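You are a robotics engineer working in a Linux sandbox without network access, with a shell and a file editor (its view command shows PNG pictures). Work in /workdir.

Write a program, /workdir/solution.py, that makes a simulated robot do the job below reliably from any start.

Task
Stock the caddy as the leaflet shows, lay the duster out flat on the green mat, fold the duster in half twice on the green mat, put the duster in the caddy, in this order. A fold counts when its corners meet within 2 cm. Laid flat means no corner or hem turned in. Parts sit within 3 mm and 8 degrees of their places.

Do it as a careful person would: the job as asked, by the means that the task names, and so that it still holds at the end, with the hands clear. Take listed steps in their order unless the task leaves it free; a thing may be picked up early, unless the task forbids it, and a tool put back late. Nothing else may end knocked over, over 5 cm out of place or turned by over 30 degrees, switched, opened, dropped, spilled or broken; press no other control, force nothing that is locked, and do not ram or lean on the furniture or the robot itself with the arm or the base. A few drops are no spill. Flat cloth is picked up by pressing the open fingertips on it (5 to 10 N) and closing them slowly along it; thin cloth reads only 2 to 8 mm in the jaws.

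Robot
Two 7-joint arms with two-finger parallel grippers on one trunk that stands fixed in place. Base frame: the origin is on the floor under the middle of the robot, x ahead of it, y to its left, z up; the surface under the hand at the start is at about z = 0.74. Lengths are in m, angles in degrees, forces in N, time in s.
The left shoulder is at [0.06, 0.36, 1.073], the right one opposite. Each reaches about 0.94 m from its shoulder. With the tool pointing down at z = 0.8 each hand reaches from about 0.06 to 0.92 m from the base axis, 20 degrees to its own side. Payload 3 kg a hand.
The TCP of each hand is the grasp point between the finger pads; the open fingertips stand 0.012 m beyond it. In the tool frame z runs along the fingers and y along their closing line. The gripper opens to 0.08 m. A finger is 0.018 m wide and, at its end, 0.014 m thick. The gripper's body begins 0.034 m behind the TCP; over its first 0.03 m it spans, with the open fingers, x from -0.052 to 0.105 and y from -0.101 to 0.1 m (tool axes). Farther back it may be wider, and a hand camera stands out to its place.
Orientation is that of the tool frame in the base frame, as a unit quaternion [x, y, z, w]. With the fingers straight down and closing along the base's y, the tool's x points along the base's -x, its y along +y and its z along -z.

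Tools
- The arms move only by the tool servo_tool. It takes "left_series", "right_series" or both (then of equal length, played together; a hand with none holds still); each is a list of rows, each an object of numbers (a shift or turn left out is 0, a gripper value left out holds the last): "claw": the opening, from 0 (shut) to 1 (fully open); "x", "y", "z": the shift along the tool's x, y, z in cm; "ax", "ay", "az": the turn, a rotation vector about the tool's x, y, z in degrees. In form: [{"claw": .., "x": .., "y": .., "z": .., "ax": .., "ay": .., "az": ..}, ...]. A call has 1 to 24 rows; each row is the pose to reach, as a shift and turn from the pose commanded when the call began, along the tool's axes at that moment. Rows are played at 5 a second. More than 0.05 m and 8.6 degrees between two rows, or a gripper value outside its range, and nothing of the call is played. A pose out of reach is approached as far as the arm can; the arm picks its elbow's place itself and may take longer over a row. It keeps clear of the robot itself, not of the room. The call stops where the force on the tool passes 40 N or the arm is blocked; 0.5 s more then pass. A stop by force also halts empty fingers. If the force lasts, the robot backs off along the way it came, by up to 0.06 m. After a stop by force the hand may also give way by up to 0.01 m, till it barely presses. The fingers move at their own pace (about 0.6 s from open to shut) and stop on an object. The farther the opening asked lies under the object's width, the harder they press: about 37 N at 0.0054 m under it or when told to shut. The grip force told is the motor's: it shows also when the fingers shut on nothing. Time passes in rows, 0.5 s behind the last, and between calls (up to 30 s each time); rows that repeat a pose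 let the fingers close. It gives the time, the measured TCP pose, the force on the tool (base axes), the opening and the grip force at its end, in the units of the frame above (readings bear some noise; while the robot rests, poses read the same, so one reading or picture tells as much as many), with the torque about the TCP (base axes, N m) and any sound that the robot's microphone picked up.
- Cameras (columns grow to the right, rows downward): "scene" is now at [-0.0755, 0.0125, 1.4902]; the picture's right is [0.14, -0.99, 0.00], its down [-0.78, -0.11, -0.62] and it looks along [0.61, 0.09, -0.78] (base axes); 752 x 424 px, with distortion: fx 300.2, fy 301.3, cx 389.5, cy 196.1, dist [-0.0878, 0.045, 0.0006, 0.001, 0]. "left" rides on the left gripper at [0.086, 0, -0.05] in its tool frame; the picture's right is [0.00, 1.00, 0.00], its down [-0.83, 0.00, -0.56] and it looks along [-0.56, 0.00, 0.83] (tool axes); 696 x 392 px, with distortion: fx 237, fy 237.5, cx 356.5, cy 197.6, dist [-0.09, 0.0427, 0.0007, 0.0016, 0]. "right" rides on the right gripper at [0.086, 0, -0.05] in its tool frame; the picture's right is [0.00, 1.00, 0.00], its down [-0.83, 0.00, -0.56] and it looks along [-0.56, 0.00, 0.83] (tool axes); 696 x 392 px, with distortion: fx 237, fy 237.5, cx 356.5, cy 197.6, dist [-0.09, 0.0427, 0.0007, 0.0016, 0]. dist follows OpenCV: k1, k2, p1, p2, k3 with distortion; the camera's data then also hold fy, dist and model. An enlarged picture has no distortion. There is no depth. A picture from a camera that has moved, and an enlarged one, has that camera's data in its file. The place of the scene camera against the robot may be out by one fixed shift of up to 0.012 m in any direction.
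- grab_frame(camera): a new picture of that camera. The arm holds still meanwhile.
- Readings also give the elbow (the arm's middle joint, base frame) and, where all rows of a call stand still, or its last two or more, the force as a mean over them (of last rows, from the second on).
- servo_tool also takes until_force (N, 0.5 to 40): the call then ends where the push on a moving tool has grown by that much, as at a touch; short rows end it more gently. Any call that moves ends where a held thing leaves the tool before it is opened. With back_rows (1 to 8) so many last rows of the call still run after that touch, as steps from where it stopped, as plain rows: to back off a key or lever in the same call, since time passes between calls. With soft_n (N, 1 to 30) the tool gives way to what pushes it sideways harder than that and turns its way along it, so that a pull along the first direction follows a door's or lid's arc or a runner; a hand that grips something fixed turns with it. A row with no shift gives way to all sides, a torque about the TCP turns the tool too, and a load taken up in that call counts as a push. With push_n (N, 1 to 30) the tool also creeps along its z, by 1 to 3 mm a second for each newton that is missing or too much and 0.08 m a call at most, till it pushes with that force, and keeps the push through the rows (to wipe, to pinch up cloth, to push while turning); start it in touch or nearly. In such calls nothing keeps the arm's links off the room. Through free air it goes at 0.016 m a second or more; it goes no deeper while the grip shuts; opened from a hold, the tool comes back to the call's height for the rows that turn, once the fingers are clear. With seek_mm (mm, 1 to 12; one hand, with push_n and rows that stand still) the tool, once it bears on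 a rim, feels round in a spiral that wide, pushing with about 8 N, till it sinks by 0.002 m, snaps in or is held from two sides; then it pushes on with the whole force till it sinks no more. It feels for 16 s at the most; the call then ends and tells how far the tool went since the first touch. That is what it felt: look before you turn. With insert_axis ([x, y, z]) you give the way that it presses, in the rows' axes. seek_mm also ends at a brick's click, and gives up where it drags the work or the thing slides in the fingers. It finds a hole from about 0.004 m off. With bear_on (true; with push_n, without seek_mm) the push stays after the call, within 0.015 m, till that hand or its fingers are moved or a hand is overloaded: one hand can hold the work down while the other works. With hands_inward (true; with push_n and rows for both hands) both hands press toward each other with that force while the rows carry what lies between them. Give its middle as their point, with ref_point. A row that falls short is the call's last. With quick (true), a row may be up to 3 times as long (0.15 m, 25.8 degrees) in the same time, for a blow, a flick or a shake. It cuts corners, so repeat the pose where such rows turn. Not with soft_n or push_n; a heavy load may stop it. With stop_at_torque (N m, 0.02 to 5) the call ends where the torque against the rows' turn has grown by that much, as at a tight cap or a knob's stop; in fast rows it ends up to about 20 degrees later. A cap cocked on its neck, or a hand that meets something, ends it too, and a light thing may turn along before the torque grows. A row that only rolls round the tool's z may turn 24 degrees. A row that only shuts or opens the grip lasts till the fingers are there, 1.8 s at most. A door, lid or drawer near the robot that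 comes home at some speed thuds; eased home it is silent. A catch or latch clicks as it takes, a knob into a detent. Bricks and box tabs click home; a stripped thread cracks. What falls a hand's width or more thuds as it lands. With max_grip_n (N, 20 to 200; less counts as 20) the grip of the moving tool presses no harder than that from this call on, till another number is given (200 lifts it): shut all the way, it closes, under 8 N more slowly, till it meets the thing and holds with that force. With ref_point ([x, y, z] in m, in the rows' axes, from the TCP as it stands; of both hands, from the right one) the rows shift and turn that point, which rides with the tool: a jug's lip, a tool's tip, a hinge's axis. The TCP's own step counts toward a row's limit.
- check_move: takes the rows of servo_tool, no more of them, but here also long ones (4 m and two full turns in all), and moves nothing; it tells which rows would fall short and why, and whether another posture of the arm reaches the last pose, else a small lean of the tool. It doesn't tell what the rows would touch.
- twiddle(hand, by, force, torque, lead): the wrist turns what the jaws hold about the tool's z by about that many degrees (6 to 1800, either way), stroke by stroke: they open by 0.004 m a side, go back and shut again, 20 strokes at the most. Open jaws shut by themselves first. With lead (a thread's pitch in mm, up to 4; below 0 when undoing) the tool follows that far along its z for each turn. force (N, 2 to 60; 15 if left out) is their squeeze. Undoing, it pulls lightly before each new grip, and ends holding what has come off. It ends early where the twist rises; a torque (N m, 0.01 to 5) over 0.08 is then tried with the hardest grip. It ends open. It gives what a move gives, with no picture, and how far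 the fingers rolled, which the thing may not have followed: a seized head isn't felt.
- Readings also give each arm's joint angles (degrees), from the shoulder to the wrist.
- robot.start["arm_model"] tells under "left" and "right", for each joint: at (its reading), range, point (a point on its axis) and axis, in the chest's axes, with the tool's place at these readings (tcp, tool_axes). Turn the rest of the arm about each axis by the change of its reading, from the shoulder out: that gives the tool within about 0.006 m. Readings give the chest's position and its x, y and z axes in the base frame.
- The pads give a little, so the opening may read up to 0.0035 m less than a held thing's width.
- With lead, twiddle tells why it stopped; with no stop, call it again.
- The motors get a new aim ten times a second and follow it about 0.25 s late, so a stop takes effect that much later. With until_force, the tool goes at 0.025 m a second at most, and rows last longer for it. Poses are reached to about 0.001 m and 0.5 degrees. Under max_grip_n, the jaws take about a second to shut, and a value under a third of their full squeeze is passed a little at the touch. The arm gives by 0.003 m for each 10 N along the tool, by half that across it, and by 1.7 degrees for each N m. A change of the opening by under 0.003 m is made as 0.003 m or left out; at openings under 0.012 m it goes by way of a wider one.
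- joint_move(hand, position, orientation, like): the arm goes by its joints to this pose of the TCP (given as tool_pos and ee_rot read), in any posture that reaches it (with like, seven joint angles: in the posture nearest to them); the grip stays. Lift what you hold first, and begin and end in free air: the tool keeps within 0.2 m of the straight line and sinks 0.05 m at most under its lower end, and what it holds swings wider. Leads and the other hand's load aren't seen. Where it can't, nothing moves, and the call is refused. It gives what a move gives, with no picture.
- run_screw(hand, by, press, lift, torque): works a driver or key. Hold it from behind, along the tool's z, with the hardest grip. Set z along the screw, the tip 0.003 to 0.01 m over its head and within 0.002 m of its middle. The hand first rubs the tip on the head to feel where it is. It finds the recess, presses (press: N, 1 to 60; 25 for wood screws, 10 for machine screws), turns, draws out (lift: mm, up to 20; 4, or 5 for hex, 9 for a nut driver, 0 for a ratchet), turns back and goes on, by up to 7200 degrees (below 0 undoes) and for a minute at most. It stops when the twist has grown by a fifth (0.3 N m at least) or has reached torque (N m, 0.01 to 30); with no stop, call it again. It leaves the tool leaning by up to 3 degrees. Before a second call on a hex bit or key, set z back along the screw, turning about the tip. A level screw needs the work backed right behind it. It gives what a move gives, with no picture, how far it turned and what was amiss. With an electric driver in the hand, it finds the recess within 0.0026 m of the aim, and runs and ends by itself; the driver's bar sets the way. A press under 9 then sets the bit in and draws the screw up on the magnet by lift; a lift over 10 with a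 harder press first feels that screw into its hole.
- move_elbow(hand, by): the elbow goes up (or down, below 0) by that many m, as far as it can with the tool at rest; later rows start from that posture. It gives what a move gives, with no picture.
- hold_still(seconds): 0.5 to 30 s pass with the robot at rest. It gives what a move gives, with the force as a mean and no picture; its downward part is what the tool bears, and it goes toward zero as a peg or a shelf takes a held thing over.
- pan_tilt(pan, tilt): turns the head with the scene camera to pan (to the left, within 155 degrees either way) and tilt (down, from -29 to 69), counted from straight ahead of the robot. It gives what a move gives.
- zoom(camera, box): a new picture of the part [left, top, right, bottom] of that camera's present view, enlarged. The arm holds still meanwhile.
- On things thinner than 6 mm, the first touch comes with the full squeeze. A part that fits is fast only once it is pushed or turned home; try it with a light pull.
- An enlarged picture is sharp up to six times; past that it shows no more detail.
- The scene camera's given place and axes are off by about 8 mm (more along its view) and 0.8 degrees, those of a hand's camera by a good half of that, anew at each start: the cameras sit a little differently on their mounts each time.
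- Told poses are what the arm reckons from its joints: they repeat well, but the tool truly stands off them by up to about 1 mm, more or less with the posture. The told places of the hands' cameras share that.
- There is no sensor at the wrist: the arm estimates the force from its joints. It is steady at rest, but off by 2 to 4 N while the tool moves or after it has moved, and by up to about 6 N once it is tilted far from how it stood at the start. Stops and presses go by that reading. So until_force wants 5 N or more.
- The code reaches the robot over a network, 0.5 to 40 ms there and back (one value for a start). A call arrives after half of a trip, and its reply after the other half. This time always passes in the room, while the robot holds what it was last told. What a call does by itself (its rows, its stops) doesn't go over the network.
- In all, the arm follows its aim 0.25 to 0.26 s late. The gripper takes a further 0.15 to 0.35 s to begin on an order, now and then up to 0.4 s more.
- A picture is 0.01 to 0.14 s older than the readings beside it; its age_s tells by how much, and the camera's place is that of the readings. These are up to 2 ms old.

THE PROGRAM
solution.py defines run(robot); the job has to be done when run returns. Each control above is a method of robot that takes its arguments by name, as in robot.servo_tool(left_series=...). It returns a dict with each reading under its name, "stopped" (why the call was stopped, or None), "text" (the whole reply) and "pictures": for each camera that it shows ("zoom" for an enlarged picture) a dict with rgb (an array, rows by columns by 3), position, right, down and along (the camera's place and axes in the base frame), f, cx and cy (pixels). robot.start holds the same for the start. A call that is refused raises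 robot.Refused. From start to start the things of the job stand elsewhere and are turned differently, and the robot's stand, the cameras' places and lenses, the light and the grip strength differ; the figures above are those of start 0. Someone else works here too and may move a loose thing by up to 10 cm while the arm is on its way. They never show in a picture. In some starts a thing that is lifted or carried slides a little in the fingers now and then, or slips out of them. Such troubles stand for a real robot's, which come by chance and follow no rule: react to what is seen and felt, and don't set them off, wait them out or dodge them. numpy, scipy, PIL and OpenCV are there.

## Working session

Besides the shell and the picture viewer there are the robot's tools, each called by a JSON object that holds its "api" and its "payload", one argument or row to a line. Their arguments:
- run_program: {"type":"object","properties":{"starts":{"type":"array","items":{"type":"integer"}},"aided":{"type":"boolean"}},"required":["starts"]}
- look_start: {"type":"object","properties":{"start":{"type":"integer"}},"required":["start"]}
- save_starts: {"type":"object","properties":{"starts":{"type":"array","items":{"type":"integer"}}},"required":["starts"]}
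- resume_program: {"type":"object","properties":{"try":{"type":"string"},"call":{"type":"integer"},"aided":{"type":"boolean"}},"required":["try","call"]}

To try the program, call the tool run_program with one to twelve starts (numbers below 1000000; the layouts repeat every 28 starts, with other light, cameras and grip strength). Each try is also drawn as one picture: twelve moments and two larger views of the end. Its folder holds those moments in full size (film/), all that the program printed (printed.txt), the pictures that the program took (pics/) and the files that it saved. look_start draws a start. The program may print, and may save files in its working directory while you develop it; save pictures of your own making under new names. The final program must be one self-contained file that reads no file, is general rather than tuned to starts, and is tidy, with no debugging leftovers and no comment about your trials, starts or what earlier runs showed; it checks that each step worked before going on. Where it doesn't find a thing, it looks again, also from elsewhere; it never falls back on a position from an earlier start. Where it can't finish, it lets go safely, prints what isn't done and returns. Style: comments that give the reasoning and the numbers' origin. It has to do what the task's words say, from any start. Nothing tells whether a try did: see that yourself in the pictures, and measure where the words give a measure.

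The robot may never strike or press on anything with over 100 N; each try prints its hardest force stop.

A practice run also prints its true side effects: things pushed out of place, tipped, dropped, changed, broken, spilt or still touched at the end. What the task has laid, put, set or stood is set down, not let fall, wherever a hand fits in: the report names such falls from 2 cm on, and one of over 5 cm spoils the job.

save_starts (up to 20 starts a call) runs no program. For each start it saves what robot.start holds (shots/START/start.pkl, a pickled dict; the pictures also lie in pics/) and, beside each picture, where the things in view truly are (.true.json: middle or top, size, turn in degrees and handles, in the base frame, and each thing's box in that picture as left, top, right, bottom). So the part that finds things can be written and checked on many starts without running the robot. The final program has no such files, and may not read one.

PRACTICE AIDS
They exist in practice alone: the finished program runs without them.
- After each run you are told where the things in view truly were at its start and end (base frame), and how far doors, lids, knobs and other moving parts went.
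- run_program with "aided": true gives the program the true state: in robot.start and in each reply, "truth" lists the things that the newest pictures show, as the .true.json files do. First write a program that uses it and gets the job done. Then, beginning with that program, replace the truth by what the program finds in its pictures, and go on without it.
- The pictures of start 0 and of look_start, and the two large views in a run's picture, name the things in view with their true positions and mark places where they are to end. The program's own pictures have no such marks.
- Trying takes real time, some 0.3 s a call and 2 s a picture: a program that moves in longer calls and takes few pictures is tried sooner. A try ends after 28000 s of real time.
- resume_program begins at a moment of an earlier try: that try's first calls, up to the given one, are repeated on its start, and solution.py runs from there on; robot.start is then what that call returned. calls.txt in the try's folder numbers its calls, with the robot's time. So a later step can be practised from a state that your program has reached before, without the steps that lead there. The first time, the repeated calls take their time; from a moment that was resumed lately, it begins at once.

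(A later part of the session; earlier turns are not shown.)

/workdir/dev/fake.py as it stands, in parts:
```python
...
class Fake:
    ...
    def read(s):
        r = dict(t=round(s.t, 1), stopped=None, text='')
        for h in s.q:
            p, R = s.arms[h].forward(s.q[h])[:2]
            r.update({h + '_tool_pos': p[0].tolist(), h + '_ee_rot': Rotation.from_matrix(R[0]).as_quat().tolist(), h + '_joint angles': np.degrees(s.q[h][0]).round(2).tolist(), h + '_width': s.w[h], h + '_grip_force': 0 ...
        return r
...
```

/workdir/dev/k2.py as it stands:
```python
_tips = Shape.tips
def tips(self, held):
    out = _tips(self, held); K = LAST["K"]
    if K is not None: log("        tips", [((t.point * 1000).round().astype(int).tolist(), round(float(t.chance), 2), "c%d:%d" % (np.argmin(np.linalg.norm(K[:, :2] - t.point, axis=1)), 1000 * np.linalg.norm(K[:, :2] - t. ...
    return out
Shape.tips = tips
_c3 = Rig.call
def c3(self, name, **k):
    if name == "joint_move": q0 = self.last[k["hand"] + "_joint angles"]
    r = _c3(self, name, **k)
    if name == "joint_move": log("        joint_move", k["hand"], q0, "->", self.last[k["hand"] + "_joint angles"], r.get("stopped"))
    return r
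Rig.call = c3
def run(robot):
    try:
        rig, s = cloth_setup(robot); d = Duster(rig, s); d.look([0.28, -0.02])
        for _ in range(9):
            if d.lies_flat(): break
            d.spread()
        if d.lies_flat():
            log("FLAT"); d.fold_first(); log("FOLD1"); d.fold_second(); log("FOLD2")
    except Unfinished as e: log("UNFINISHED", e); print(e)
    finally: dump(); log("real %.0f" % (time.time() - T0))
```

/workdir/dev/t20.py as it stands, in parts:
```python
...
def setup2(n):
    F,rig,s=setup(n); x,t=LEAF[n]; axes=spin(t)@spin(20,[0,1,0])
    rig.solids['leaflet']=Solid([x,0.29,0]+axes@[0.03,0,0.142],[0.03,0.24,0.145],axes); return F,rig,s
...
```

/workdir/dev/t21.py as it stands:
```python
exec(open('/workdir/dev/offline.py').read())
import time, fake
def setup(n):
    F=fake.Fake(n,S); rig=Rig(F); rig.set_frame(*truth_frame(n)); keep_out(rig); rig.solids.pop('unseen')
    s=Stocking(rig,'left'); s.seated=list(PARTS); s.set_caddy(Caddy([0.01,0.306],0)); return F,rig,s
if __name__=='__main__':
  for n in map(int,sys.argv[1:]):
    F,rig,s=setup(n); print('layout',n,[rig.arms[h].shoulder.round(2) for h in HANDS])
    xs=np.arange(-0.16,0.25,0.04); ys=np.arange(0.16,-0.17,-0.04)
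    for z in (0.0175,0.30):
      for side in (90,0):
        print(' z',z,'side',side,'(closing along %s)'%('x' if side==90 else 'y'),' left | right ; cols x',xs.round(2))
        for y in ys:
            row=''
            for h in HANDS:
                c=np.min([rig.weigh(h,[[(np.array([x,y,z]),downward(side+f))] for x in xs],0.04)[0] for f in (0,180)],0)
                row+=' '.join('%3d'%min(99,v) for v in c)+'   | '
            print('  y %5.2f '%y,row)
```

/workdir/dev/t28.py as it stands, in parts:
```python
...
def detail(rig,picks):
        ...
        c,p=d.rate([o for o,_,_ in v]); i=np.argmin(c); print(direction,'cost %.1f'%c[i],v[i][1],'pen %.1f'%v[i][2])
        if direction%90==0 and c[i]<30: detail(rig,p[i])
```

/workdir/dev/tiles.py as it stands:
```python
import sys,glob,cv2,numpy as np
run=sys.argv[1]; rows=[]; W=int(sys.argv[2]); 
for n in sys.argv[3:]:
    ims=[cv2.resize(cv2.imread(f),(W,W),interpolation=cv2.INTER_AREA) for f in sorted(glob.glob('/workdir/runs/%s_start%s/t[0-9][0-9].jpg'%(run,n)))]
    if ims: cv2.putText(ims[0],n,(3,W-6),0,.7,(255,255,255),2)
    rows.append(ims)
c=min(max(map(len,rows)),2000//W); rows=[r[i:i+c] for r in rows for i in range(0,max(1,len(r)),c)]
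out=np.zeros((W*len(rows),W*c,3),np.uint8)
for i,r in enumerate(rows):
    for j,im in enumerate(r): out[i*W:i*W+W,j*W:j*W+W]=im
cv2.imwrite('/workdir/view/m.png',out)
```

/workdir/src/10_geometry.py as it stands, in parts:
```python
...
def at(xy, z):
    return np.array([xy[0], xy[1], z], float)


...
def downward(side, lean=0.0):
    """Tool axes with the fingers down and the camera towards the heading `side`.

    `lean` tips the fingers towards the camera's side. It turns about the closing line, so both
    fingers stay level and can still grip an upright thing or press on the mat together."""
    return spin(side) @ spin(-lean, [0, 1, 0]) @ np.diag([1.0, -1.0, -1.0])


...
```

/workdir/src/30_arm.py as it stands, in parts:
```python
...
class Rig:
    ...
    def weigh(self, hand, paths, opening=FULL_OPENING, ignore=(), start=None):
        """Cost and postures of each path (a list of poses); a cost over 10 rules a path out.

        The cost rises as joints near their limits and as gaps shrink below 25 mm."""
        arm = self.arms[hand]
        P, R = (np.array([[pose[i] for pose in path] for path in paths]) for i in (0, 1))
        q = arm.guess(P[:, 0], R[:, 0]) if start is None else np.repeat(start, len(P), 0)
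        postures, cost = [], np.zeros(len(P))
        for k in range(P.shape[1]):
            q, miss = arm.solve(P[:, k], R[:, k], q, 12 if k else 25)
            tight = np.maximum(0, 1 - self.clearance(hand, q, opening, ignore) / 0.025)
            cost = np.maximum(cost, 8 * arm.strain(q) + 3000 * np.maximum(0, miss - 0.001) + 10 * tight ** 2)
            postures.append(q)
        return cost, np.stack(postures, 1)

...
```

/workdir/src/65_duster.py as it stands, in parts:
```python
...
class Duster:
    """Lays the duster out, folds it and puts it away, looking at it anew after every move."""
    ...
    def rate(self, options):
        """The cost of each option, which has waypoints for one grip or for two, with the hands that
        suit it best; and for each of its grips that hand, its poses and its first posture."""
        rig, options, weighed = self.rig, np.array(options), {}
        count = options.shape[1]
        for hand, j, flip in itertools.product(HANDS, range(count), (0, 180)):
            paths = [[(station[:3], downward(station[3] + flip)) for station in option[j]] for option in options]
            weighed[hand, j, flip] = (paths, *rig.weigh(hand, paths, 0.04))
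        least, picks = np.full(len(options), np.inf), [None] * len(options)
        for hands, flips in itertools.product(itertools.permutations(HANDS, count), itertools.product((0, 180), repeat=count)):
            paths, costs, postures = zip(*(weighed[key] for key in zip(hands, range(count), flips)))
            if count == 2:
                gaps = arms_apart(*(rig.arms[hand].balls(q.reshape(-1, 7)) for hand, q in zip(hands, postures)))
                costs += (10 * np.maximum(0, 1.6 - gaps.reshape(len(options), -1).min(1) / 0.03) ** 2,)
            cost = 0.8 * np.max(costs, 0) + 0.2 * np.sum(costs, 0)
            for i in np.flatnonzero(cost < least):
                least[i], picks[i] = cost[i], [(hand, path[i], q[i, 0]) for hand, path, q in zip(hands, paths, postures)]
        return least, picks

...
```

```bash
cd /workdir && sed -i 's/if direction%90==0 and c\[i\]<30/if c[i]<10/' dev/t28.py && python3 dev/t28.py 4 0 14 2 7 2>&1 | cut -c1-220 | grep -v "cost [0-9][0-9][0-9]" | awk '/^(4|0|14|2|7) \[/{n=$1} n==4 || /cost/ || /^[0-9]+ \[/'
```

```text
4 [-164.  -99. -164.    6. -164.  -33. -209.] [164.  99. 164. 174. 164. 179. 119.]
90 cost 92.7 [-0.027  0.036] pen 13.0
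84 cost 81.7 [-0.009  0.018] pen 9.7
78 cost 61.1 [0.    0.009] pen 5.9
270 cost 24.3 [-0.027 -0.018] pen 1.7
264 cost 15.7 [-0.009  0.009] pen 6.3
276 cost 33.0 [0.    0.018] pen 12.5
258 cost 8.4 [0.    0.009] pen 2.0
   left pos [[-91, 207, 310], [-70, 203, 260], [-79, 164, 230], [-119, -27, 36], [-124, -51, 18], [-128, -71, 18], [-134, -95, 18]]
     strain [0. 0. 0. 0. 0. 0. 0.] miss [0. 0. 0. 0. 0. 0. 0.] clear [100. 100. 100. 100. 100. 100. 100.]
     q [ 47.  30.   0.  79.   0.  71. -10.]
   right pos [[164, 153, 310], [143, 158, 260], [135, 118, 230], [94, -72, 36], [89, -97, 18], [85, -116, 18], [80, -141, 18]]
     strain [0. 0. 0. 0. 0. 0. 0.] miss [0. 0. 0. 0. 0. 0. 0.] clear [100. 100. 100.  51.  24.  11.  11.]
     q [ -1.  14.   0. 103.  -0.  63.  56.]
   apart [92. 51. 51. 28. 27. 25. 21.]
282 cost 47.3 [0.    0.009] pen 13.6
0 [-164.  -99. -164.    6. -164.  -33. -209.] [164.  99. 164. 174. 164. 179. 119.]
0 cost 8.9 [ 0.009 -0.027] pen 0.3
-6 cost 8.9 [ 0.    -0.018] pen 0.4
6 cost 9.6 [ 0.    -0.018] pen 0.2
-12 cost 8.9 [ 0.    -0.009] pen 0.3
12 cost 8.7 [ 0.    -0.009] pen 0.1
90 cost 28.9 [-0.027 -0.009] pen 4.3
84 cost 44.7 [-0.009  0.018] pen 9.7
96 cost 20.2 [-0.009 -0.009] pen 0.5
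78 cost 26.6 [0.    0.009] pen 4.4
102 cost 10.2 [ 0.    -0.009] pen 0.1
180 cost 0.2 [0.018 0.009] pen 4.9
174 cost 0.2 [0.009 0.009] pen 5.3
186 cost 0.0 [ 0.009 -0.018] pen 8.6
168 cost 0.2 [ 0.    -0.009] pen 0.5
192 cost 0.0 [ 0.    -0.009] pen 0.8
270 cost 26.7 [-0.027 -0.009] pen 4.0
264 cost 15.1 [-0.009  0.009] pen 6.3
276 cost 42.5 [0.    0.018] pen 13.1
258 cost 6.1 [0.    0.009] pen 2.0
282 cost 38.0 [ 0.    -0.009] pen 7.9
14 [-164.  -99. -164.    6. -164.  -33. -209.] [164.  99. 164. 174. 164. 179. 119.]
0 cost 4.9 [0.009 0.018] pen 0.3
-6 cost 4.9 [0.    0.018] pen 0.2
6 cost 9.6 [ 0.    -0.018] pen 0.2
-12 cost 9.2 [ 0.    -0.009] pen 0.1
12 cost 8.7 [ 0.    -0.009] pen 0.1
90 cost 63.4 [-0.027  0.   ] pen 10.1
84 cost 76.8 [-0.009 -0.018] pen 9.9
96 cost 55.5 [-0.009 -0.018] pen 16.7
78 cost 89.8 [ 0.    -0.009] pen 4.5
102 cost 44.4 [ 0.    -0.009] pen 9.8
180 cost 0.2 [0.027 0.018] pen 0.3
174 cost 0.0 [0.009 0.   ] pen 8.9
186 cost 0.6 [ 0.009 -0.009] pen 3.1
168 cost 0.0 [ 0.    -0.009] pen 0.5
192 cost 1.6 [ 0.    -0.009] pen 0.8
2 [-164.  -99. -164.    6. -164.  -33. -209.] [164.  99. 164. 174. 164. 179. 119.]
0 cost 15.9 [ 0.009 -0.027] pen 0.3
-6 cost 17.2 [ 0.    -0.018] pen 0.7
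6 cost 9.6 [ 0.    -0.018] pen 1.2
-12 cost 29.7 [0. 0.] pen 0.3
12 cost 8.7 [ 0.    -0.009] pen 1.8
90 cost 33.1 [-0.009  0.027] pen 8.4
84 cost 16.5 [-0.009  0.009] pen 2.7
96 cost 35.2 [-0.009 -0.018] pen 5.4
78 cost 6.0 [ 0.    -0.009] pen 4.5
102 cost 25.4 [ 0.    -0.009] pen 1.8
180 cost 5.7 [0.009 0.018] pen 0.8
174 cost 3.1 [ 0.    -0.018] pen 9.2
186 cost 3.4 [ 0.009 -0.009] pen 3.8
168 cost 2.6 [ 0.    -0.009] pen 6.1
192 cost 4.6 [ 0.    -0.009] pen 0.8
282 cost 95.9 [ 0.    -0.009] pen 12.7
7 [-164.  -99. -164.    6. -164.  -33. -209.] [164.  99. 164. 174. 164. 179. 119.]
0 cost 8.9 [ 0.009 -0.027] pen 0.3
-6 cost 8.9 [ 0.    -0.018] pen 0.4
6 cost 9.6 [ 0.    -0.018] pen 0.2
-12 cost 8.9 [ 0.    -0.009] pen 0.3
12 cost 8.7 [ 0.    -0.009] pen 0.1
90 cost 34.5 [-0.027 -0.036] pen 10.2
84 cost 54.6 [-0.009  0.018] pen 16.3
96 cost 27.8 [-0.009 -0.018] pen 3.1
78 cost 33.9 [0.    0.009] pen 8.5
102 cost 16.2 [ 0.    -0.009] pen 0.1
180 cost 0.2 [0.027 0.009] pen 3.7
174 cost 0.2 [0.009 0.009] pen 5.1
186 cost 0.0 [-0.009 -0.018] pen 5.6
168 cost 0.2 [ 0.    -0.009] pen 0.5
192 cost 0.0 [ 0.    -0.009] pen 0.8
270 cost 35.9 [-0.027  0.   ] pen 8.7
264 cost 24.2 [-0.009  0.   ] pen 2.5
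276 cost 56.4 [-0.009  0.009] pen 17.1
258 cost 13.5 [ 0.    -0.009] pen 0.3
282 cost 46.0 [ 0.    -0.009] pen 13.2
```

```bash
cd /workdir && sed -i 's/cost = np.maximum(cost, 8 \* arm.strain(q)/cost = np.maximum(cost, 6.5 * arm.strain(q)/' src/30_arm.py && sed -i 's/np.maximum(0, 1.6 - gaps/np.maximum(0, 1.5 - gaps/' src/65_duster.py && ./mk.sh dev/dbg.py dev/k0.py dev/k2.py && cat > dev/t29.py <<'EOF'
exec(open('/workdir/dev/t28.py').read().split("if __name__")[0])
F,rig,s=setup2(0); d=Duster(rig,s)
for a,b in (((94,-141),(139,73)),):
  for fl in (0,180):
    for fr in (0,180):
        detail(rig,[('right',[(at(np.array(a)/1000,.0175),downward(-102+fr))],None),('left',[(at(np.array(b)/1000,.0175),downward(78+fl))],None)])
EOF
python3 dev/t29.py | cut -c1-200
```

```text
   right pos [[94, -141, 18]]
     strain [0.] miss [0.] clear [5.]
     q [ 27.  31.   0. 129.   0.  19. -51.]
   left pos [[139, 73, 18]]
     strain [0.] miss [0.] clear [30.]
     q [ 28.  37.   0. 118.  -0.  25. -74.]
   apart [109.]
   right pos [[94, -141, 18]]
     strain [8.] miss [0.] clear [30.]
     q [ 35.  32.  -7. 129.  11.  20. 119.]
   left pos [[139, 73, 18]]
     strain [0.] miss [0.] clear [30.]
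     q [ 28.  37.   0. 118.  -0.  25. -74.]
   apart [52.]
   right pos [[94, -141, 18]]
     strain [0.] miss [0.] clear [5.]
     q [ 27.  31.   0. 129.   0.  19. -51.]
   left pos [[139, 73, 18]]
     strain [0.9] miss [0.] clear [42.]
     q [ 28.  37.  -0. 118.  -0.  25. 106.]
   apart [52.]
   right pos [[94, -141, 18]]
     strain [8.] miss [0.] clear [30.]
     q [ 35.  32.  -7. 129.  11.  20. 119.]
   left pos [[139, 73, 18]]
     strain [0.9] miss [0.] clear [42.]
     q [ 28.  37.  -0. 118.  -0.  25. 106.]
   apart [-9.]
```

```bash
cd /workdir && python3 dev/t20.py 23 4 2>&1 | cut -c1-200
```

```text
23
   plan 0.33 cost 0.0 (45, [0.0, 0.0], 0.2) [('left', [208.0, -22.0], -108, [106.0, 106.0])] 2.5s
   plan 0.19 cost 5.3 (180, [0.04, 0.04], 1.8) [('left', [117.0, 116.0], 138, [-48.0, 194.0]), ('right', [-118.0, -118.0], -45, [-47.0, -114.0])] 4.7s
   plan 0.23 cost 5.9 (180, [0.027, 0.018], 0.3) [('right', [120.0, 40.0], -89, [-78.0, -91.0]), ('left', [-33.0, 207.0], 160, [-78.0, 127.0])] 5.3s
   plan 0.23 cost 5.7 (180, [0.027, 0.018], 0.3) [('right', [146.0, -91.0], -90, [-78.0, -91.0]), ('left', [146.0, 127.0], -90, [-78.0, 127.0])] 4.3s
  sq True
   fold cost 3.6 [('left', [-91.0, 127.0], -90, [132.0, 127.0]), ('right', [-92.0, -91.0], -90, [131.0, -91.0])]
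   fold cost 0.2 [('right', [-35.0, 135.0], 180, [-36.0, -84.0])]
  t 180.59999999999877 [(106.8, 'left', 0.012), (107.0, 'left', 0.022), (107.7, 'left', 0.009), (107.9, 'left', 0.026), (108.1, 'left', 0.041)]
4
   plan 0.33 cost 0.0 (150, [0.0, 0.0], 0.0) [('right', [208.0, -22.0], -108, [-130.0, 75.0])] 2.3s
   plan 0.19 cost 0.0 (60, [0.0, -0.02], 5.2) [('left', [-143.0, 83.0], 63, [-90.0, 133.0]), ('right', [145.0, -84.0], -120, [177.0, -21.0])] 4.7s
   plan 0.23 cost 6.8 (258, [0.0, 0.009], 2.0) [('right', [-40.0, -89.0], 151, [85.0, -116.0]), ('left', [-103.0, 137.0], 39, [-128.0, -71.0])] 4.9s
   plan 0.23 cost 8.8 (258, [0.0, 0.0], 0.2) [('right', [132.0, 103.0], 168, [85.0, -125.0]), ('left', [-82.0, 148.0], 168, [-128.0, -80.0])] 4.7s
   plan 0.23 cost 7.8 (258, [0.0, 0.0], 0.2) [('left', [-131.0, -85.0], 168, [-128.0, -80.0]), ('right', [82.0, -130.0], 168, [85.0, -125.0])] 4.2s
   plan 0.23 cost 6.8 (258, [0.0, 0.009], 2.0) [('left', [-97.0, 141.0], 80, [-128.0, -71.0]), ('right', [142.0, 101.0], -58, [85.0, -116.0])] 4.8s
  sq True
   fold cost 7.9 [('right', [131.0, 102.0], 168, [85.0, -116.0]), ('left', [-82.0, 148.0], 168, [-128.0, -71.0])]
   fold cost 1.8 [('right', [-128.0, -28.0], -102, [87.0, -73.0])]
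  t 221.89999999999688 [(72.3, 'right', 0.008), (73.2, 'right', 0.005), (73.4, 'right', 0.008), (74.3, 'right', 0.005), (74.5, 'right', 0.008)]
```

{"api": "run_program", "payload": {
  "starts": [0,8,2,14,19,23],
  "aided": true
}}

```text
start 0: the program ran to its end; ended at 483 s after 198 calls; force stops 0; side effects: none; picture: runs/032_start0/film.png
truly, at the start (base frame, m): graphite tube middle [0.495, 0.454, 0.767], turned -4.0 degrees; brass slide middle [0.368, 0.49, 0.77], turned 4.0 degrees; fret oil bottle middle [0.646, 0.491, 0.777], turned -171.0 degrees; string wax stick middle [0.29, 0.421, 0.774], turned -73.0 degrees; guitar polish bottle middle [0.616, 0.416, 0.785], turned 46.0 degrees; soundhole humidifier middle [0.541, 0.492, 0.777], turned 73.0 degrees; duster middle [0.69, -0.06, 0.756], its own corners [[0.599, -0.012, 0.75], [0.599, -0.071, 0.744], [0.789, -0.057, 0.741], [0.726, 0.032, 0.745]], 31% lying open; green mat top [0.437, 0.017, 0.742], turned 90.0 degrees; caddy top [0.422, 0.323, 0.746], turned 90.0 degrees; burnt valve middle [0.585, -0.322, 0.829], turned -90.0 degrees; thumb nut middle [0.585, -0.36, 0.886], turned -90.0 degrees; retainer bar middle [0.585, -0.36, 0.874], turned -90.0 degrees; pickup cover middle [0.417, 0.668, 0.751], turned -90.0 degrees; amplifier chassis middle [0.62, -0.36, 0.815], turned -90.0 degrees; burnt valve middle [0.585, -0.398, 0.829], turned -90.0 degrees; black coil middle [0.389, 0.968, 0.746], turned -90.0 degrees
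truly, at the end (base frame, m): graphite tube middle [0.495, 0.454, 0.767], turned -4.0 degrees; brass slide middle [0.368, 0.49, 0.77], turned 4.0 degrees; fret oil bottle middle [0.646, 0.491, 0.777], turned -171.0 degrees; string wax stick middle [0.29, 0.421, 0.774], turned -73.0 degrees; guitar polish bottle middle [0.616, 0.416, 0.785], turned 46.0 degrees; soundhole humidifier middle [0.541, 0.492, 0.777], turned 73.0 degrees; duster middle [0.36, -0.013, 0.747], its own corners [[0.267, 0.054, 0.741], [0.292, -0.076, 0.743], [0.301, -0.087, 0.747], [0.311, -0.067, 0.756]], 35% lying open; green mat top [0.437, 0.017, 0.742], turned 90.0 degrees; caddy top [0.422, 0.323, 0.746], turned 90.0 degrees; pickup cover middle [0.417, 0.668, 0.751], turned -90.0 degrees; burnt valve middle [0.585, -0.322, 0.829], turned -90.0 degrees

start 8: the program ran to its end; ended at 626 s after 221 calls; force stops 3, the hardest at 40 N; side effects: none; picture: runs/032_start8/film.png
truly, at the start (base frame, m): graphite tube middle [0.351, 0.453, 0.767], turned 12.0 degrees; brass slide middle [0.376, 0.491, 0.77], turned -85.0 degrees; fret oil bottle middle [0.456, 0.49, 0.777], turned -96.0 degrees; string wax stick middle [0.606, 0.347, 0.774], turned 132.0 degrees; guitar polish bottle middle [0.315, 0.508, 0.785], turned 4.0 degrees; soundhole humidifier middle [0.547, 0.494, 0.777], turned 149.0 degrees; duster middle [0.753, -0.038, 0.756], its own corners [[0.696, 0.028, 0.741], [0.669, -0.048, 0.744], [0.854, -0.053, 0.741], [0.805, 0.043, 0.748]], 29% lying open; green mat top [0.437, 0.017, 0.742], turned 90.0 degrees; caddy top [0.422, 0.323, 0.746], turned 90.0 degrees; pickup cover middle [0.417, 0.668, 0.751], turned -90.0 degrees; burnt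 valve middle [0.585, -0.322, 0.829], turned -90.0 degrees; thumb nut middle [0.585, -0.36, 0.886], turned -90.0 degrees; retainer bar middle [0.585, -0.36, 0.874], turned -90.0 degrees; black coil middle [0.389, 0.968, 0.746], turned -90.0 degrees; pole piece middle [0.547, 0.743, 0.76], turned -90.0 degrees; pole piece middle [0.547, 0.71, 0.76], turned -90.0 degrees
truly, at the end (base frame, m): graphite tube middle [0.351, 0.453, 0.767], turned 12.0 degrees; brass slide middle [0.376, 0.491, 0.77], turned -85.0 degrees; fret oil bottle middle [0.456, 0.49, 0.777], turned -96.0 degrees; string wax stick middle [0.606, 0.347, 0.774], turned 132.0 degrees; guitar polish bottle middle [0.315, 0.508, 0.785], turned 4.0 degrees; soundhole humidifier middle [0.547, 0.494, 0.777], turned 149.0 degrees; duster middle [0.448, 0.033, 0.744], its own corners [[0.595, 0.132, 0.758], [0.54, -0.097, 0.749], [0.296, -0.069, 0.743], [0.348, 0.177, 0.743]], 97% lying open; green mat top [0.437, 0.017, 0.742], turned 90.0 degrees; caddy top [0.422, 0.323, 0.746], turned 90.0 degrees; pickup cover middle [0.417, 0.668, 0.751], turned -90.0 degrees; burnt valve middle [0.585, -0.322, 0.829], turned -90.0 degrees; thumb nut middle [0.585, -0.36, 0.886], turned -90.0 degrees; caddy middle [0.447, 0.323, 0.755], turned -90.0 degrees; retainer bar middle [0.585, -0.36, 0.874], turned -90.0 degrees

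start 2: the program ran to its end; ended at 625 s after 224 calls; force stops 2, the hardest at 40 N; side effects: none; picture: runs/032_start2/film.png
truly, at the start (base frame, m): graphite tube middle [0.292, 0.54, 0.767], turned -44.0 degrees; brass slide middle [0.341, 0.575, 0.77], turned 46.0 degrees; fret oil bottle middle [0.555, 0.57, 0.777], turned -100.0 degrees; string wax stick middle [0.615, 0.42, 0.774], turned 86.0 degrees; guitar polish bottle middle [0.491, 0.599, 0.785], turned -91.0 degrees; soundhole humidifier middle [0.656, 0.535, 0.777], turned -101.0 degrees; duster middle [0.748, 0.074, 0.76], its own corners [[0.673, 0.127, 0.741], [0.677, 0.07, 0.744], [0.845, 0.007, 0.741], [0.813, 0.14, 0.743]], 29% lying open; green mat top [0.437, 0.117, 0.742], turned 90.0 degrees; caddy top [0.422, 0.423, 0.746], turned 90.0 degrees; caddy middle [0.447, 0.423, 0.755], turned -90.0 degrees; pickup cover middle [0.417, 0.768, 0.751], turned -90.0 degrees; pole piece middle [0.547, 0.744, 0.76], turned -90.0 degrees; pole piece middle [0.597, 0.744, 0.76], turned -90.0 degrees; pole piece middle [0.547, 0.777, 0.76], turned -90.0 degrees; burnt valve middle [0.585, -0.222, 0.829], turned -90.0 degrees; thumb nut middle [0.585, -0.26, 0.886], turned -90.0 degrees
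truly, at the end (base frame, m): graphite tube middle [0.292, 0.54, 0.767], turned -44.0 degrees; brass slide middle [0.341, 0.575, 0.77], turned 46.0 degrees; fret oil bottle middle [0.555, 0.57, 0.777], turned -100.0 degrees; string wax stick middle [0.615, 0.42, 0.774], turned 86.0 degrees; guitar polish bottle middle [0.491, 0.599, 0.785], turned -91.0 degrees; soundhole humidifier middle [0.656, 0.535, 0.777], turned -101.0 degrees; duster middle [0.436, 0.098, 0.744], its own corners [[0.524, -0.056, 0.746], [0.576, 0.184, 0.756], [0.343, 0.25, 0.748], [0.287, 0.012, 0.743]], 98% lying open; green mat top [0.437, 0.117, 0.742], turned 90.0 degrees; caddy top [0.422, 0.423, 0.746], turned 90.0 degrees; caddy middle [0.447, 0.423, 0.755], turned -90.0 degrees; small pickup ring middle [0.487, -0.75, 0.757], turned 0.0 degrees

start 14: the program ran to its end; ended at 332 s after 127 calls; force stops 0; side effects: none; picture: runs/032_start14/film.png
truly, at the start (base frame, m): graphite tube middle [0.66, 0.592, 0.767], turned -173.0 degrees; brass slide middle [0.458, 0.623, 0.77], turned -165.0 degrees; fret oil bottle middle [0.521, 0.616, 0.777], turned 9.0 degrees; string wax stick middle [0.66, 0.635, 0.774], turned -116.0 degrees; guitar polish bottle middle [0.664, 0.446, 0.785], turned -166.0 degrees; soundhole humidifier middle [0.707, 0.603, 0.777], turned 29.0 degrees; duster middle [0.775, 0.093, 0.754], its own corners [[0.725, 0.155, 0.741], [0.673, 0.104, 0.752], [0.881, 0.059, 0.741], [0.804, 0.184, 0.742]], 36% lying open; green mat top [0.487, 0.167, 0.742], turned 90.0 degrees; caddy top [0.472, 0.473, 0.746], turned 90.0 degrees; thumb nut middle [0.635, -0.21, 0.886], turned -90.0 degrees; burnt valve middle [0.635, -0.172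, 0.829], turned -90.0 degrees; retainer bar middle [0.635, -0.21, 0.874], turned -90.0 degrees; burnt valve middle [0.635, -0.248, 0.829], turned -90.0 degrees; pickup cover middle [0.467, 0.818, 0.751], turned -90.0 degrees; amplifier chassis middle [0.67, -0.21, 0.815], turned -90.0 degrees
truly, at the end (base frame, m): graphite tube middle [0.66, 0.592, 0.767], turned -173.0 degrees; brass slide middle [0.458, 0.623, 0.77], turned -165.0 degrees; fret oil bottle middle [0.521, 0.616, 0.777], turned 9.0 degrees; string wax stick middle [0.66, 0.635, 0.774], turned -116.0 degrees; guitar polish bottle middle [0.664, 0.446, 0.785], turned -166.0 degrees; soundhole humidifier middle [0.707, 0.603, 0.777], turned 29.0 degrees; duster middle [0.404, 0.122, 0.747], its own corners [[0.348, 0.071, 0.748], [0.346, 0.077, 0.756], [0.328, 0.084, 0.749], [0.341, 0.111, 0.756]], 27% lying open; green mat top [0.487, 0.167, 0.742], turned 90.0 degrees; caddy top [0.472, 0.473, 0.746], turned 90.0 degrees; pickup cover middle [0.467, 0.818, 0.751], turned -90.0 degrees; burnt valve middle [0.635, -0.172, 0.829], turned -90.0 degrees; thumb nut middle [0.635, -0.21, 0.886], turned -90.0 degrees; retainer bar middle [0.635, -0.21, 0.874], turned -90.0 degrees

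start 19: the program ran to its end; ended at 563 s after 208 calls; force stops 0; side effects: none; picture: runs/032_start19/film.png
truly, at the start (base frame, m): graphite tube middle [0.336, 0.491, 0.767], turned 106.0 degrees; brass slide middle [0.295, 0.487, 0.77], turned -102.0 degrees; fret oil bottle middle [0.402, 0.472, 0.777], turned -80.0 degrees; string wax stick middle [0.291, 0.407, 0.774], turned 44.0 degrees; guitar polish bottle middle [0.559, 0.482, 0.785], turned -117.0 degrees; soundhole humidifier middle [0.456, 0.477, 0.777], turned -139.0 degrees; duster middle [0.705, -0.035, 0.756], its own corners [[0.654, 0.038, 0.741], [0.603, -0.033, 0.747], [0.806, -0.081, 0.741], [0.785, 0.028, 0.742]], 30% lying open; green mat top [0.437, 0.017, 0.742], turned 90.0 degrees; caddy top [0.422, 0.323, 0.746], turned 90.0 degrees; caddy middle [0.447, 0.323, 0.755], turned -90.0 degrees; thumb nut middle [0.585, -0.36, 0.886], turned -90.0 degrees; burnt valve middle [0.585, -0.322, 0.829], turned -90.0 degrees; retainer bar middle [0.585, -0.36, 0.874], turned -90.0 degrees; leaflet middle [0.737, 0.294, 0.873], turned -85.0 degrees; pickup cover middle [0.417, 0.668, 0.751], turned -90.0 degrees; pole piece middle [0.547, 0.644, 0.76], turned -90.0 degrees
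truly, at the end (base frame, m): graphite tube middle [0.336, 0.491, 0.767], turned 106.0 degrees; brass slide middle [0.295, 0.487, 0.77], turned -102.0 degrees; fret oil bottle middle [0.402, 0.472, 0.777], turned -80.0 degrees; string wax stick middle [0.291, 0.407, 0.774], turned 44.0 degrees; guitar polish bottle middle [0.559, 0.482, 0.785], turned -117.0 degrees; soundhole humidifier middle [0.456, 0.477, 0.777], turned -139.0 degrees; duster middle [0.433, -0.002, 0.745], its own corners [[0.299, 0.101, 0.743], [0.343, -0.138, 0.744], [0.574, -0.102, 0.748], [0.53, 0.144, 0.743]], 93% lying open; green mat top [0.437, 0.017, 0.742], turned 90.0 degrees; caddy top [0.422, 0.323, 0.746], turned 90.0 degrees; pickup cover middle [0.417, 0.668, 0.751], turned -90.0 degrees

start 23: the program ran to its end; ended at 551 s after 199 calls; force stops 1, the hardest at 40 N; side effects: none; picture: runs/032_start23/film.png
truly, at the start (base frame, m): graphite tube middle [0.289, 0.598, 0.767], turned -177.0 degrees; brass slide middle [0.329, 0.693, 0.77], turned 158.0 degrees; fret oil bottle middle [0.489, 0.727, 0.777], turned 28.0 degrees; string wax stick middle [0.622, 0.563, 0.774], turned -96.0 degrees; guitar polish bottle middle [0.629, 0.677, 0.785], turned -176.0 degrees; soundhole humidifier middle [0.606, 0.618, 0.777], turned -70.0 degrees; duster middle [0.696, 0.164, 0.755], its own corners [[0.643, 0.24, 0.741], [0.604, 0.177, 0.747], [0.795, 0.106, 0.741], [0.738, 0.237, 0.742]], 29% lying open; green mat top [0.437, 0.217, 0.742], turned 90.0 degrees; caddy top [0.422, 0.523, 0.746], turned 90.0 degrees; thumb nut middle [0.585, -0.16, 0.886], turned -90.0 degrees; retainer bar middle [0.585, -0.16, 0.874], turned -90.0 degrees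; burnt valve middle [0.585, -0.122, 0.829], turned -90.0 degrees; burnt valve middle [0.585, -0.198, 0.829], turned -90.0 degrees; amplifier chassis middle [0.62, -0.16, 0.815], turned -90.0 degrees; pickup cover middle [0.417, 0.868, 0.751], turned -90.0 degrees
truly, at the end (base frame, m): graphite tube middle [0.289, 0.598, 0.767], turned -177.0 degrees; brass slide middle [0.329, 0.693, 0.77], turned 158.0 degrees; fret oil bottle middle [0.489, 0.727, 0.777], turned 28.0 degrees; string wax stick middle [0.622, 0.563, 0.774], turned -96.0 degrees; guitar polish bottle middle [0.629, 0.677, 0.785], turned -176.0 degrees; soundhole humidifier middle [0.606, 0.618, 0.777], turned -70.0 degrees; duster middle [0.436, 0.222, 0.745], its own corners [[0.345, 0.369, 0.751], [0.572, 0.319, 0.743], [0.533, 0.076, 0.745], [0.298, 0.129, 0.754]], 91% lying open; green mat top [0.437, 0.217, 0.742], turned 90.0 degrees; caddy top [0.425, 0.505, 0.746], turned 92.0 degrees; caddy middle [0.45, 0.506, 0.755], turned -88.0 degrees; pickup cover middle [0.417, 0.868, 0.751], turned -90.0 degrees
```

```bash
cd /workdir && python3 dev/tiles.py 032 198 0 8 2 14 19 23; for n in 0 14; do echo == $n; cut -c1-230 runs/032_start$n/log.txt; done
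```

```text
== 0
fine [0.4351 0.0164 0.74  ] 0.04355941135558118 [ 0.0033  0.0033 -0.0102 -0.0006  0.0052  0.0083]
leaflet [0.3327 0.2887 0.1232]
second [ 0.0039  0.0022  0.0028 -0.0034  0.0058  0.0052]
  51.1 call 28 LOOK area 0.327 mid [276. -78.] sides [210. 147. 139.  73.] short [79.  8. 41. 23.] real 87
        truth open 0.31 top 0.061 [[164, -29, 10], [164, -88, 4], [354, -74, 1], [291, 15, 5]] gaps [59, 195, 190, 134, 163, 109]
        tips [([291, 14], 0.31, 'c3:1'), ([379, -105], 0.24, 'c2:40'), ([163, -90], 0.19, 'c1:2'), ([210, -41], 0.14, 'c0:48'), ([163, -35], 0.1, 'c0:6')]
        plan 1 span 0.000->0.000 KITE cost 6.5 (150, [0.0, 0.0], 0.0) cpu 2.3
        pinch right False w 0.0 z 14.6 F [-0.  2.  3.] open 36
        let go  [('right', 0.0, [292.0, -8.0, 15.0])]
  72.5 call 37 take False [('right', [292.0, -9.0], 'tip', 30.0)]
  75.5 call 40 LOOK area 0.326 mid [274. -76.] sides [181. 151. 135.  87.] short [69.  6. 37. 25.] real 131
        truth open 0.32 top 0.060 [[164, -29, 10], [164, -88, 4], [357, -77, 1], [287, 16, 3]] gaps [59, 199, 193, 131, 161, 116]
        tips [([285, 16], 0.33, 'c3:1'), ([163, -88], 0.22, 'c1:1'), ([377, -105], 0.2, 'c2:34'), ([163, -37], 0.15, 'c0:8'), ([209, -39], 0.1, 'c0:45')]
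        plan 1 span 0.000->0.000 KITE cost 5.7 (150, [0.0, 0.0], 0.0) cpu 1.3
        pinch right False w 0.0 z 14.8 F [-2.  1.  1.] open 36
        let go  [('right', 0.0, [288.0, -12.0, 15.0])]
  93.2 call 49 take False [('right', [288.0, -12.0], 'tip', 30.0)]
  96.2 call 52 LOOK area 0.325 mid [273. -76.] sides [182. 155. 130.  86.] short [71.  4. 39. 26.] real 164
        truth open 0.32 top 0.061 [[164, -29, 10], [164, -88, 4], [358, -77, 1], [282, 15, 3]] gaps [59, 200, 194, 126, 156, 119]
        tips [([281, 16], 0.33, 'c3:1'), ([376, -106], 0.21, 'c2:34'), ([162, -87], 0.2, 'c1:1'), ([163, -37], 0.14, 'c0:8'), ([209, -40], 0.1, 'c0:46')]
        plan 1 span 0.000->0.000 KITE cost 3.7 (150, [0.0, 0.0], 0.0) cpu 1.2
        pinch right False w 0.0 z 15.0 F [-1.  1.  2.] open 36
        let go  [('right', 0.0, [286.0, -17.0, 15.0])]
 113.4 call 61 take False [('right', [285.0, -16.0], 'tip', 30.0)]
 116.2 call 64 LOOK area 0.324 mid [272. -76.] sides [179. 156. 128.  89.] short [69.  4. 41. 26.] real 208
        truth open 0.32 top 0.060 [[164, -30, 10], [164, -87, 3], [358, -77, 1], [279, 15, 3]] gaps [57, 199, 194, 123, 153, 121]
        tips [([277, 15], 0.32, 'c3:1'), ([375, -107], 0.22, 'c2:35'), ([162, -88], 0.18, 'c1:1'), ([162, -37], 0.12, 'c0:7'), ([209, -40], 0.1, 'c0:46')]
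        plan 1 span 0.000->0.000 KITE cost 0.0 (150, [0.0, 0.0], 0.0) cpu 1.3
        pinch left True w 2.0 z 14.2 F [-1.  0. -1.] open 31
 141.9 call 73 take True [('left', [184.0, -96.0], 'slide', 2.0)]
        let go  [('left', 2.0, [-130.0, 75.0, 21.0])]
 161.5 call 82 LOOK area 0.708 mid [ 5. -4.] sides [166. 181. 257. 242.] short [91.  8. 54. 13.] real 315
        truth open 0.67 top 0.029 [[98, 32, 3], [-133, 90, 3], [9, -41, 3], [145, -86, 6]] gaps [238, 115, 193, 127, 329, 143]
        tips [([142, -88], 0.98, 'c3:3'), ([-139, 94], 0.79, 'c1:7'), ([-153, 76], 0.76, 'c1:23'), ([106, 89], 0.35, 'c0:58'), ([-19, -124], 0.15, 'c2:87')]
        plan 2 span 0.293->0.323 TRI cost 0.0 (60, [0.0, -0.02], 0.2) cpu 4.6
        pinch right True w 1.5 z 15.6 F [-0. -0.  3.] open 31
        pinch left True w 2.1 z 15.1 F [-1. -0.  3.] open 31
 193.4 call 93 take True [('right', [122.0, -76.0], 'slide', 1.5), ('left', [-130.0, 73.0], 'slide', 2.1)]
        let go span 0.310 [('right', 1.5, [178.0, -22.0, 21.0]), ('left', 2.0, [-90.0, 132.0, 19.0])]
 219.5 call 104 LOOK area 0.574 mid [14. 27.] sides [250.  31. 312. 233.] short [  6.  10. 210.  14.] real 459
        truth open 0.55 top 0.026 [[-29, -45, 3], [-89, 160, 14], [-56, -77, 3], [188, -21, 7]] gaps [213, 41, 239, 218, 330, 250]
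        tips [([187, -20], 0.94, 'c3:1'), ([-56, -76], 0.92, 'c2:1'), ([-90, 167], 0.83, 'c1:7'), ([-105, 145], 0.78, 'c1:21'), ([179, 6], 0.63, 'c3:28')]
        plan 2 span 0.214->0.323 SQUARE cost 0.2 (168, [0.0, 0.009], 0.6) cpu 4.7
        pinch right False w 0.0 z 15.8 F [-2.  1.  3.] open 31
        let go span 0.228 [('right', 0.0, [-44.0, -57.0, 16.0]), ('left', 30.0, [180.0, -18.0, 32.0])]
 252.4 call 115 take False [('right', [-44.0, -58.0], 'slide', 30.0), ('left', [166.0, -12.0], 'slide', 30.0)]
 261.8 call 120 LOOK area 0.571 mid [16. 26.] sides [247.  32. 313. 227.] short [ 12.  10. 210.  14.] real 544
        truth open 0.55 top 0.025 [[-28, -45, 3], [-89, 160, 14], [-55, -74, 3], [187, -22, 7]] gaps [214, 39, 236, 216, 330, 247]
        tips [([188, -21], 0.94, 'c3:1'), ([-54, -73], 0.85, 'c2:1'), ([-90, 165], 0.83, 'c1:4'), ([-103, 144], 0.8, 'c1:21'), ([178, 8], 0.6, 'c3:31')]
        plan 2 span 0.203->0.323 SQUARE cost 3.7 (168, [0.0, 0.009], 0.6) cpu 4.4
        pinch right True w 1.5 z 15.8 F [-2. -0.  2.] open 36
        pinch left True w 1.5 z 15.3 F [-1. -0. -0.] open 36
 292.9 call 131 take True [('right', [-37.0, -51.0], 'slide', 1.5), ('left', [162.0, -12.0], 'slide', 1.5)]
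   call 134 servo_tool | stopped in row 8 (right hand): the force on the tool changed by as much as was asked; the commanded pose now lies on the row's line, as far along as t [('left', [195.0, 84.0, 310.0], [-1.0, -4.0, -1.0]), (
        let go span 0.215 [('right', 1.4, [-123.0, -75.0, 20.0]), ('left', 1.5, [-80.0, 136.0, 19.0])]
 325.5 call 142 LOOK area 0.955 mid [-9.  1.] sides [242. 249. 230. 240.] short [ 4. 12.  7. 21.] real 726
        truth open 0.91 top 0.023 [[143, 87, 3], [57, -143, 20], [-169, -71, 11], [-84, 145, 3]] gaps [246, 349, 237, 234, 321, 232]
        plan 2 span 0.219->0.220 SQUARE cost 0.4 (168, [0.0, 0.009], 0.6) cpu 4.9
        pinch right True w 1.7 z 15.6 F [1. 1. 1.] open 28
        pinch left True w 1.8 z 14.9 F [-1. -2.  2.] open 28
 358.8 call 153 take True [('right', [45.0, -128.0], 'slide', 1.7), ('left', [118.0, 78.0], 'slide', 1.8)]
        let go span 0.217 [('right', 1.7, [-127.0, -75.0, 18.0]), ('left', 1.8, [-80.0, 137.0, 18.0])]
 382.6 call 163 LOOK area 0.992 mid [3. 2.] sides [241. 251. 242. 249.] short [11.  7.  5.  4.] real 851
        truth open 0.95 top 0.019 [[-86, 150, 15], [-143, -90, 6], [94, -145, 7], [147, 97, 7]] gaps [246, 345, 243, 239, 345, 247]
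FLAT
        plan fold cost 4.4 1
        pinch right True w 1.7 z 15.6 F [0. 2. 2.] open 28
        pinch left True w 2.2 z 15.5 F [-0. -2.  0.] open 28
 414.0 call 173 take True [('right', [76.0, -127.0], 'slide', 1.7), ('left', [124.0, 87.0], 'slide', 2.2)]
        let go span 0.220 [('right', 1.7, [-120.0, -82.0, 19.0]), ('left', 2.2, [-73.0, 133.0, 18.0])]
 434.9 call 181 LOOK area 0.507 mid [-60.  19.] sides [122. 259. 123. 252.] short [9. 3. 4. 4.] real 973
        truth open 0.49 top 0.016 [[-95, 154, 14], [-142, -91, 5], [-127, -99, 6], [-88, 139, 8]] gaps [249, 255, 17, 17, 236, 241]
FOLD1
        plan fold cost 1.0 1
        pinch left True w 1.8 z 16.3 F [-1. -1.  0.] open 31
 454.6 call 188 take True [('left', [-43.0, 123.0], 'slide', 1.8)]
        let go  [('left', 1.8, [-80.0, -84.0, 20.0])]
        joint_move left [53.0, 47.0, -128.9, 139.6, 36.0, 76.9, -30.7] -> [-63.2, -27.4, -1.6, 142.0, -0.7, 64.9, 1.0] None
 483.0 call 198 LOOK area 0.351 mid [-78. -24.] sides [115. 127. 142. 180.] short [57.  4. 56. 36.] real 1076
        truth open 0.35 top 0.029 [[-168, 38, 1], [-143, -92, 3], [-134, -103, 7], [-124, -83, 16]] gaps [132, 145, 14, 129, 24, 24]
FOLD2
real 1077
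== 14
fine [0.4876 0.1682 0.74  ] 0.1511076295184495 [ 0.0007  0.0009 -0.0064 -0.0015 -0.0004 -0.0003]
leaflet [0.3368 0.29   0.1232]
second [-0.0014  0.0025  0.0066 -0.0066 -0.0017 -0.0018]
  47.9 call 29 LOOK area 0.375 mid [307. -78.] sides [230. 100. 100. 156.] short [10. 58. 59. 71.] real 77
        truth open 0.36 top 0.058 [[237, -14, 1], [185, -65, 12], [393, -110, 1], [316, 15, 2]] gaps [73, 183, 213, 84, 153, 146]
        tips [([315, 14], 0.33, 'c3:1'), ([183, -65], 0.26, 'c1:2'), ([400, -146], 0.22, 'c2:36'), ([234, -10], 0.22, 'c0:5'), ([210, -19], 0.12, 'c0:27')]
        plan 1 span 0.000->0.000 KITE cost 0.0 (210, [0.0, 0.0], 0.1) cpu 2.2
        pinch left True w 1.9 z 14.5 F [ 1. -0.  2.] open 31
  78.9 call 37 take True [('left', [205.0, -67.0], 'slide', 1.9)]
        let go  [('left', 1.8, [-130.0, -75.0, 21.0])]
  98.9 call 47 LOOK area 0.366 mid [11.  4.] sides [ 16. 261. 108. 292.] short [18. 78. 62. 23.] real 200
        truth open 0.35 top 0.048 [[12, 22, 11], [-139, -72, 8], [16, 18, 5], [121, 105, 4]] gaps [177, 8, 179, 136, 313, 135]
        tips [([121, 105], 0.97, 'c3:0'), ([-139, -73], 0.86, 'c1:1'), ([74, 116], 0.37, 'c3:48'), ([113, 19], 0.16, 'c3:86'), ([-22, 42], 0.11, 'c0:39')]
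        plan 2 span 0.273->0.323 TRI cost 7.1 (180, [0.0, 0.04], 1.4) cpu 4.2
        plan 2 span 0.263->0.323 TRI cost 2.3 (45, [0.0, -0.04], 5.0) cpu 3.1
        pinch left True w 9.0 z 15.6 F [ 1. -1.  1.] open 31
        pinch right True w 1.8 z 15.3 F [1. 2. 0.] open 31
 143.5 call 58 take True [('left', [86.0, 97.0], 'slide', 9.0), ('right', [-116.0, -72.0], 'slide', 1.8)]
   call 61 servo_tool | stopped in row 13 (left hand): the force on the tool changed by as much as was asked; the commanded pose now lies on the row's line, as far along as t [('left', [-220.0, -37.0, 310.0], [5.0, -4.0, 0.0]), ('
        let go span 0.310 [('left', 7.0, [-47.0, 132.0, 20.0]), ('right', 1.8, [170.0, -89.0, 20.0])]
 176.5 call 70 LOOK area 0.532 mid [ 41. -19.] sides [230. 328.  53. 203.] short [145.   0.  11. 131.] real 398
        truth open 0.5 top 0.033 [[-10, -46, 5], [203, -92, 17], [-33, -109, 18], [-41, 131, 3]] gaps [218, 68, 236, 179, 330, 240]
        tips [([-40, 135], 0.93, 'c3:4'), ([-34, -110], 0.91, 'c2:0'), ([207, -92], 0.69, 'c1:3'), ([-10, 133], 0.52, 'c3:31')]
        plan 2 span 0.212->0.323 SQUARE cost 0.2 (168, [0.0, 0.009], 0.1) cpu 5.7
        pinch right True w 1.8 z 15.0 F [2. 2. 1.] open 31
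        pinch left True w 1.8 z 15.4 F [1. 0. 3.] open 31
 210.9 call 81 take True [('right', [-17.0, -94.0], 'slide', 1.8), ('left', [-25.0, 118.0], 'slide', 1.8)]
   call 83 servo_tool | stopped in row 5 (right hand): the force on the tool changed by as much as was asked; the commanded pose now lies on the row's line, as far along as t [('left', [194.0, 82.0, 310.0], [-1.0, -2.0, -0.0]), ('
        let go span 0.217 [('right', 1.8, [-124.0, -75.0, 18.0]), ('left', 1.8, [-80.0, 138.0, 17.0])]
 237.8 call 92 LOOK area 0.985 mid [-12.   9.] sides [247. 248. 229. 245.] short [10.  7. 10. 14.] real 565
        truth open 0.93 top 0.017 [[126, 104, 17], [83, -137, 4], [-155, -81, 11], [-89, 143, 3]] gaps [244, 335, 244, 218, 329, 233]
FLAT
        plan fold cost 0.3 1
        pinch right True w 1.6 z 15.3 F [-0.  2.  0.] open 28
        pinch left True w 1.4 z 15.6 F [ 3. -0.  1.] open 28
 266.3 call 103 take True [('right', [67.0, -116.0], 'slide', 1.6), ('left', [107.0, 96.0], 'slide', 1.4)]
        let go span 0.216 [('right', 1.6, [-134.0, -71.0, 17.0]), ('left', 1.4, [-79.0, 138.0, 18.0])]
 289.4 call 112 LOOK area 0.518 mid [-71.  23.] sides [125. 257. 122. 245.] short [ 9.  4.  3. 12.] real 701
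        truth open 0.5 top 0.016 [[-80, 152, 4], [-140, -83, 16], [-160, -83, 9], [-91, 141, 3]] gaps [242, 247, 21, 15, 229, 234]
FOLD1
        plan fold cost 0.5 0
        pinch right True w 6.1 z 18.0 F [1. 4. 3.] open 31
 318.5 call 120 take True [('right', [-43.0, 120.0], 'slide', 6.1)]
        let go  [('right', 1.9, [-95.0, -77.0, 23.0])]
 331.7 call 127 LOOK area 0.280 mid [-86. -45.] sides [125. 123. 137. 123.] short [17.  7.  7.  6.] real 799
        truth open 0.27 top 0.030 [[-140, -97, 8], [-142, -91, 16], [-160, -84, 9], [-147, -57, 16]] gaps [10, 23, 20, 41, 34, 30]
FOLD2
real 799
```

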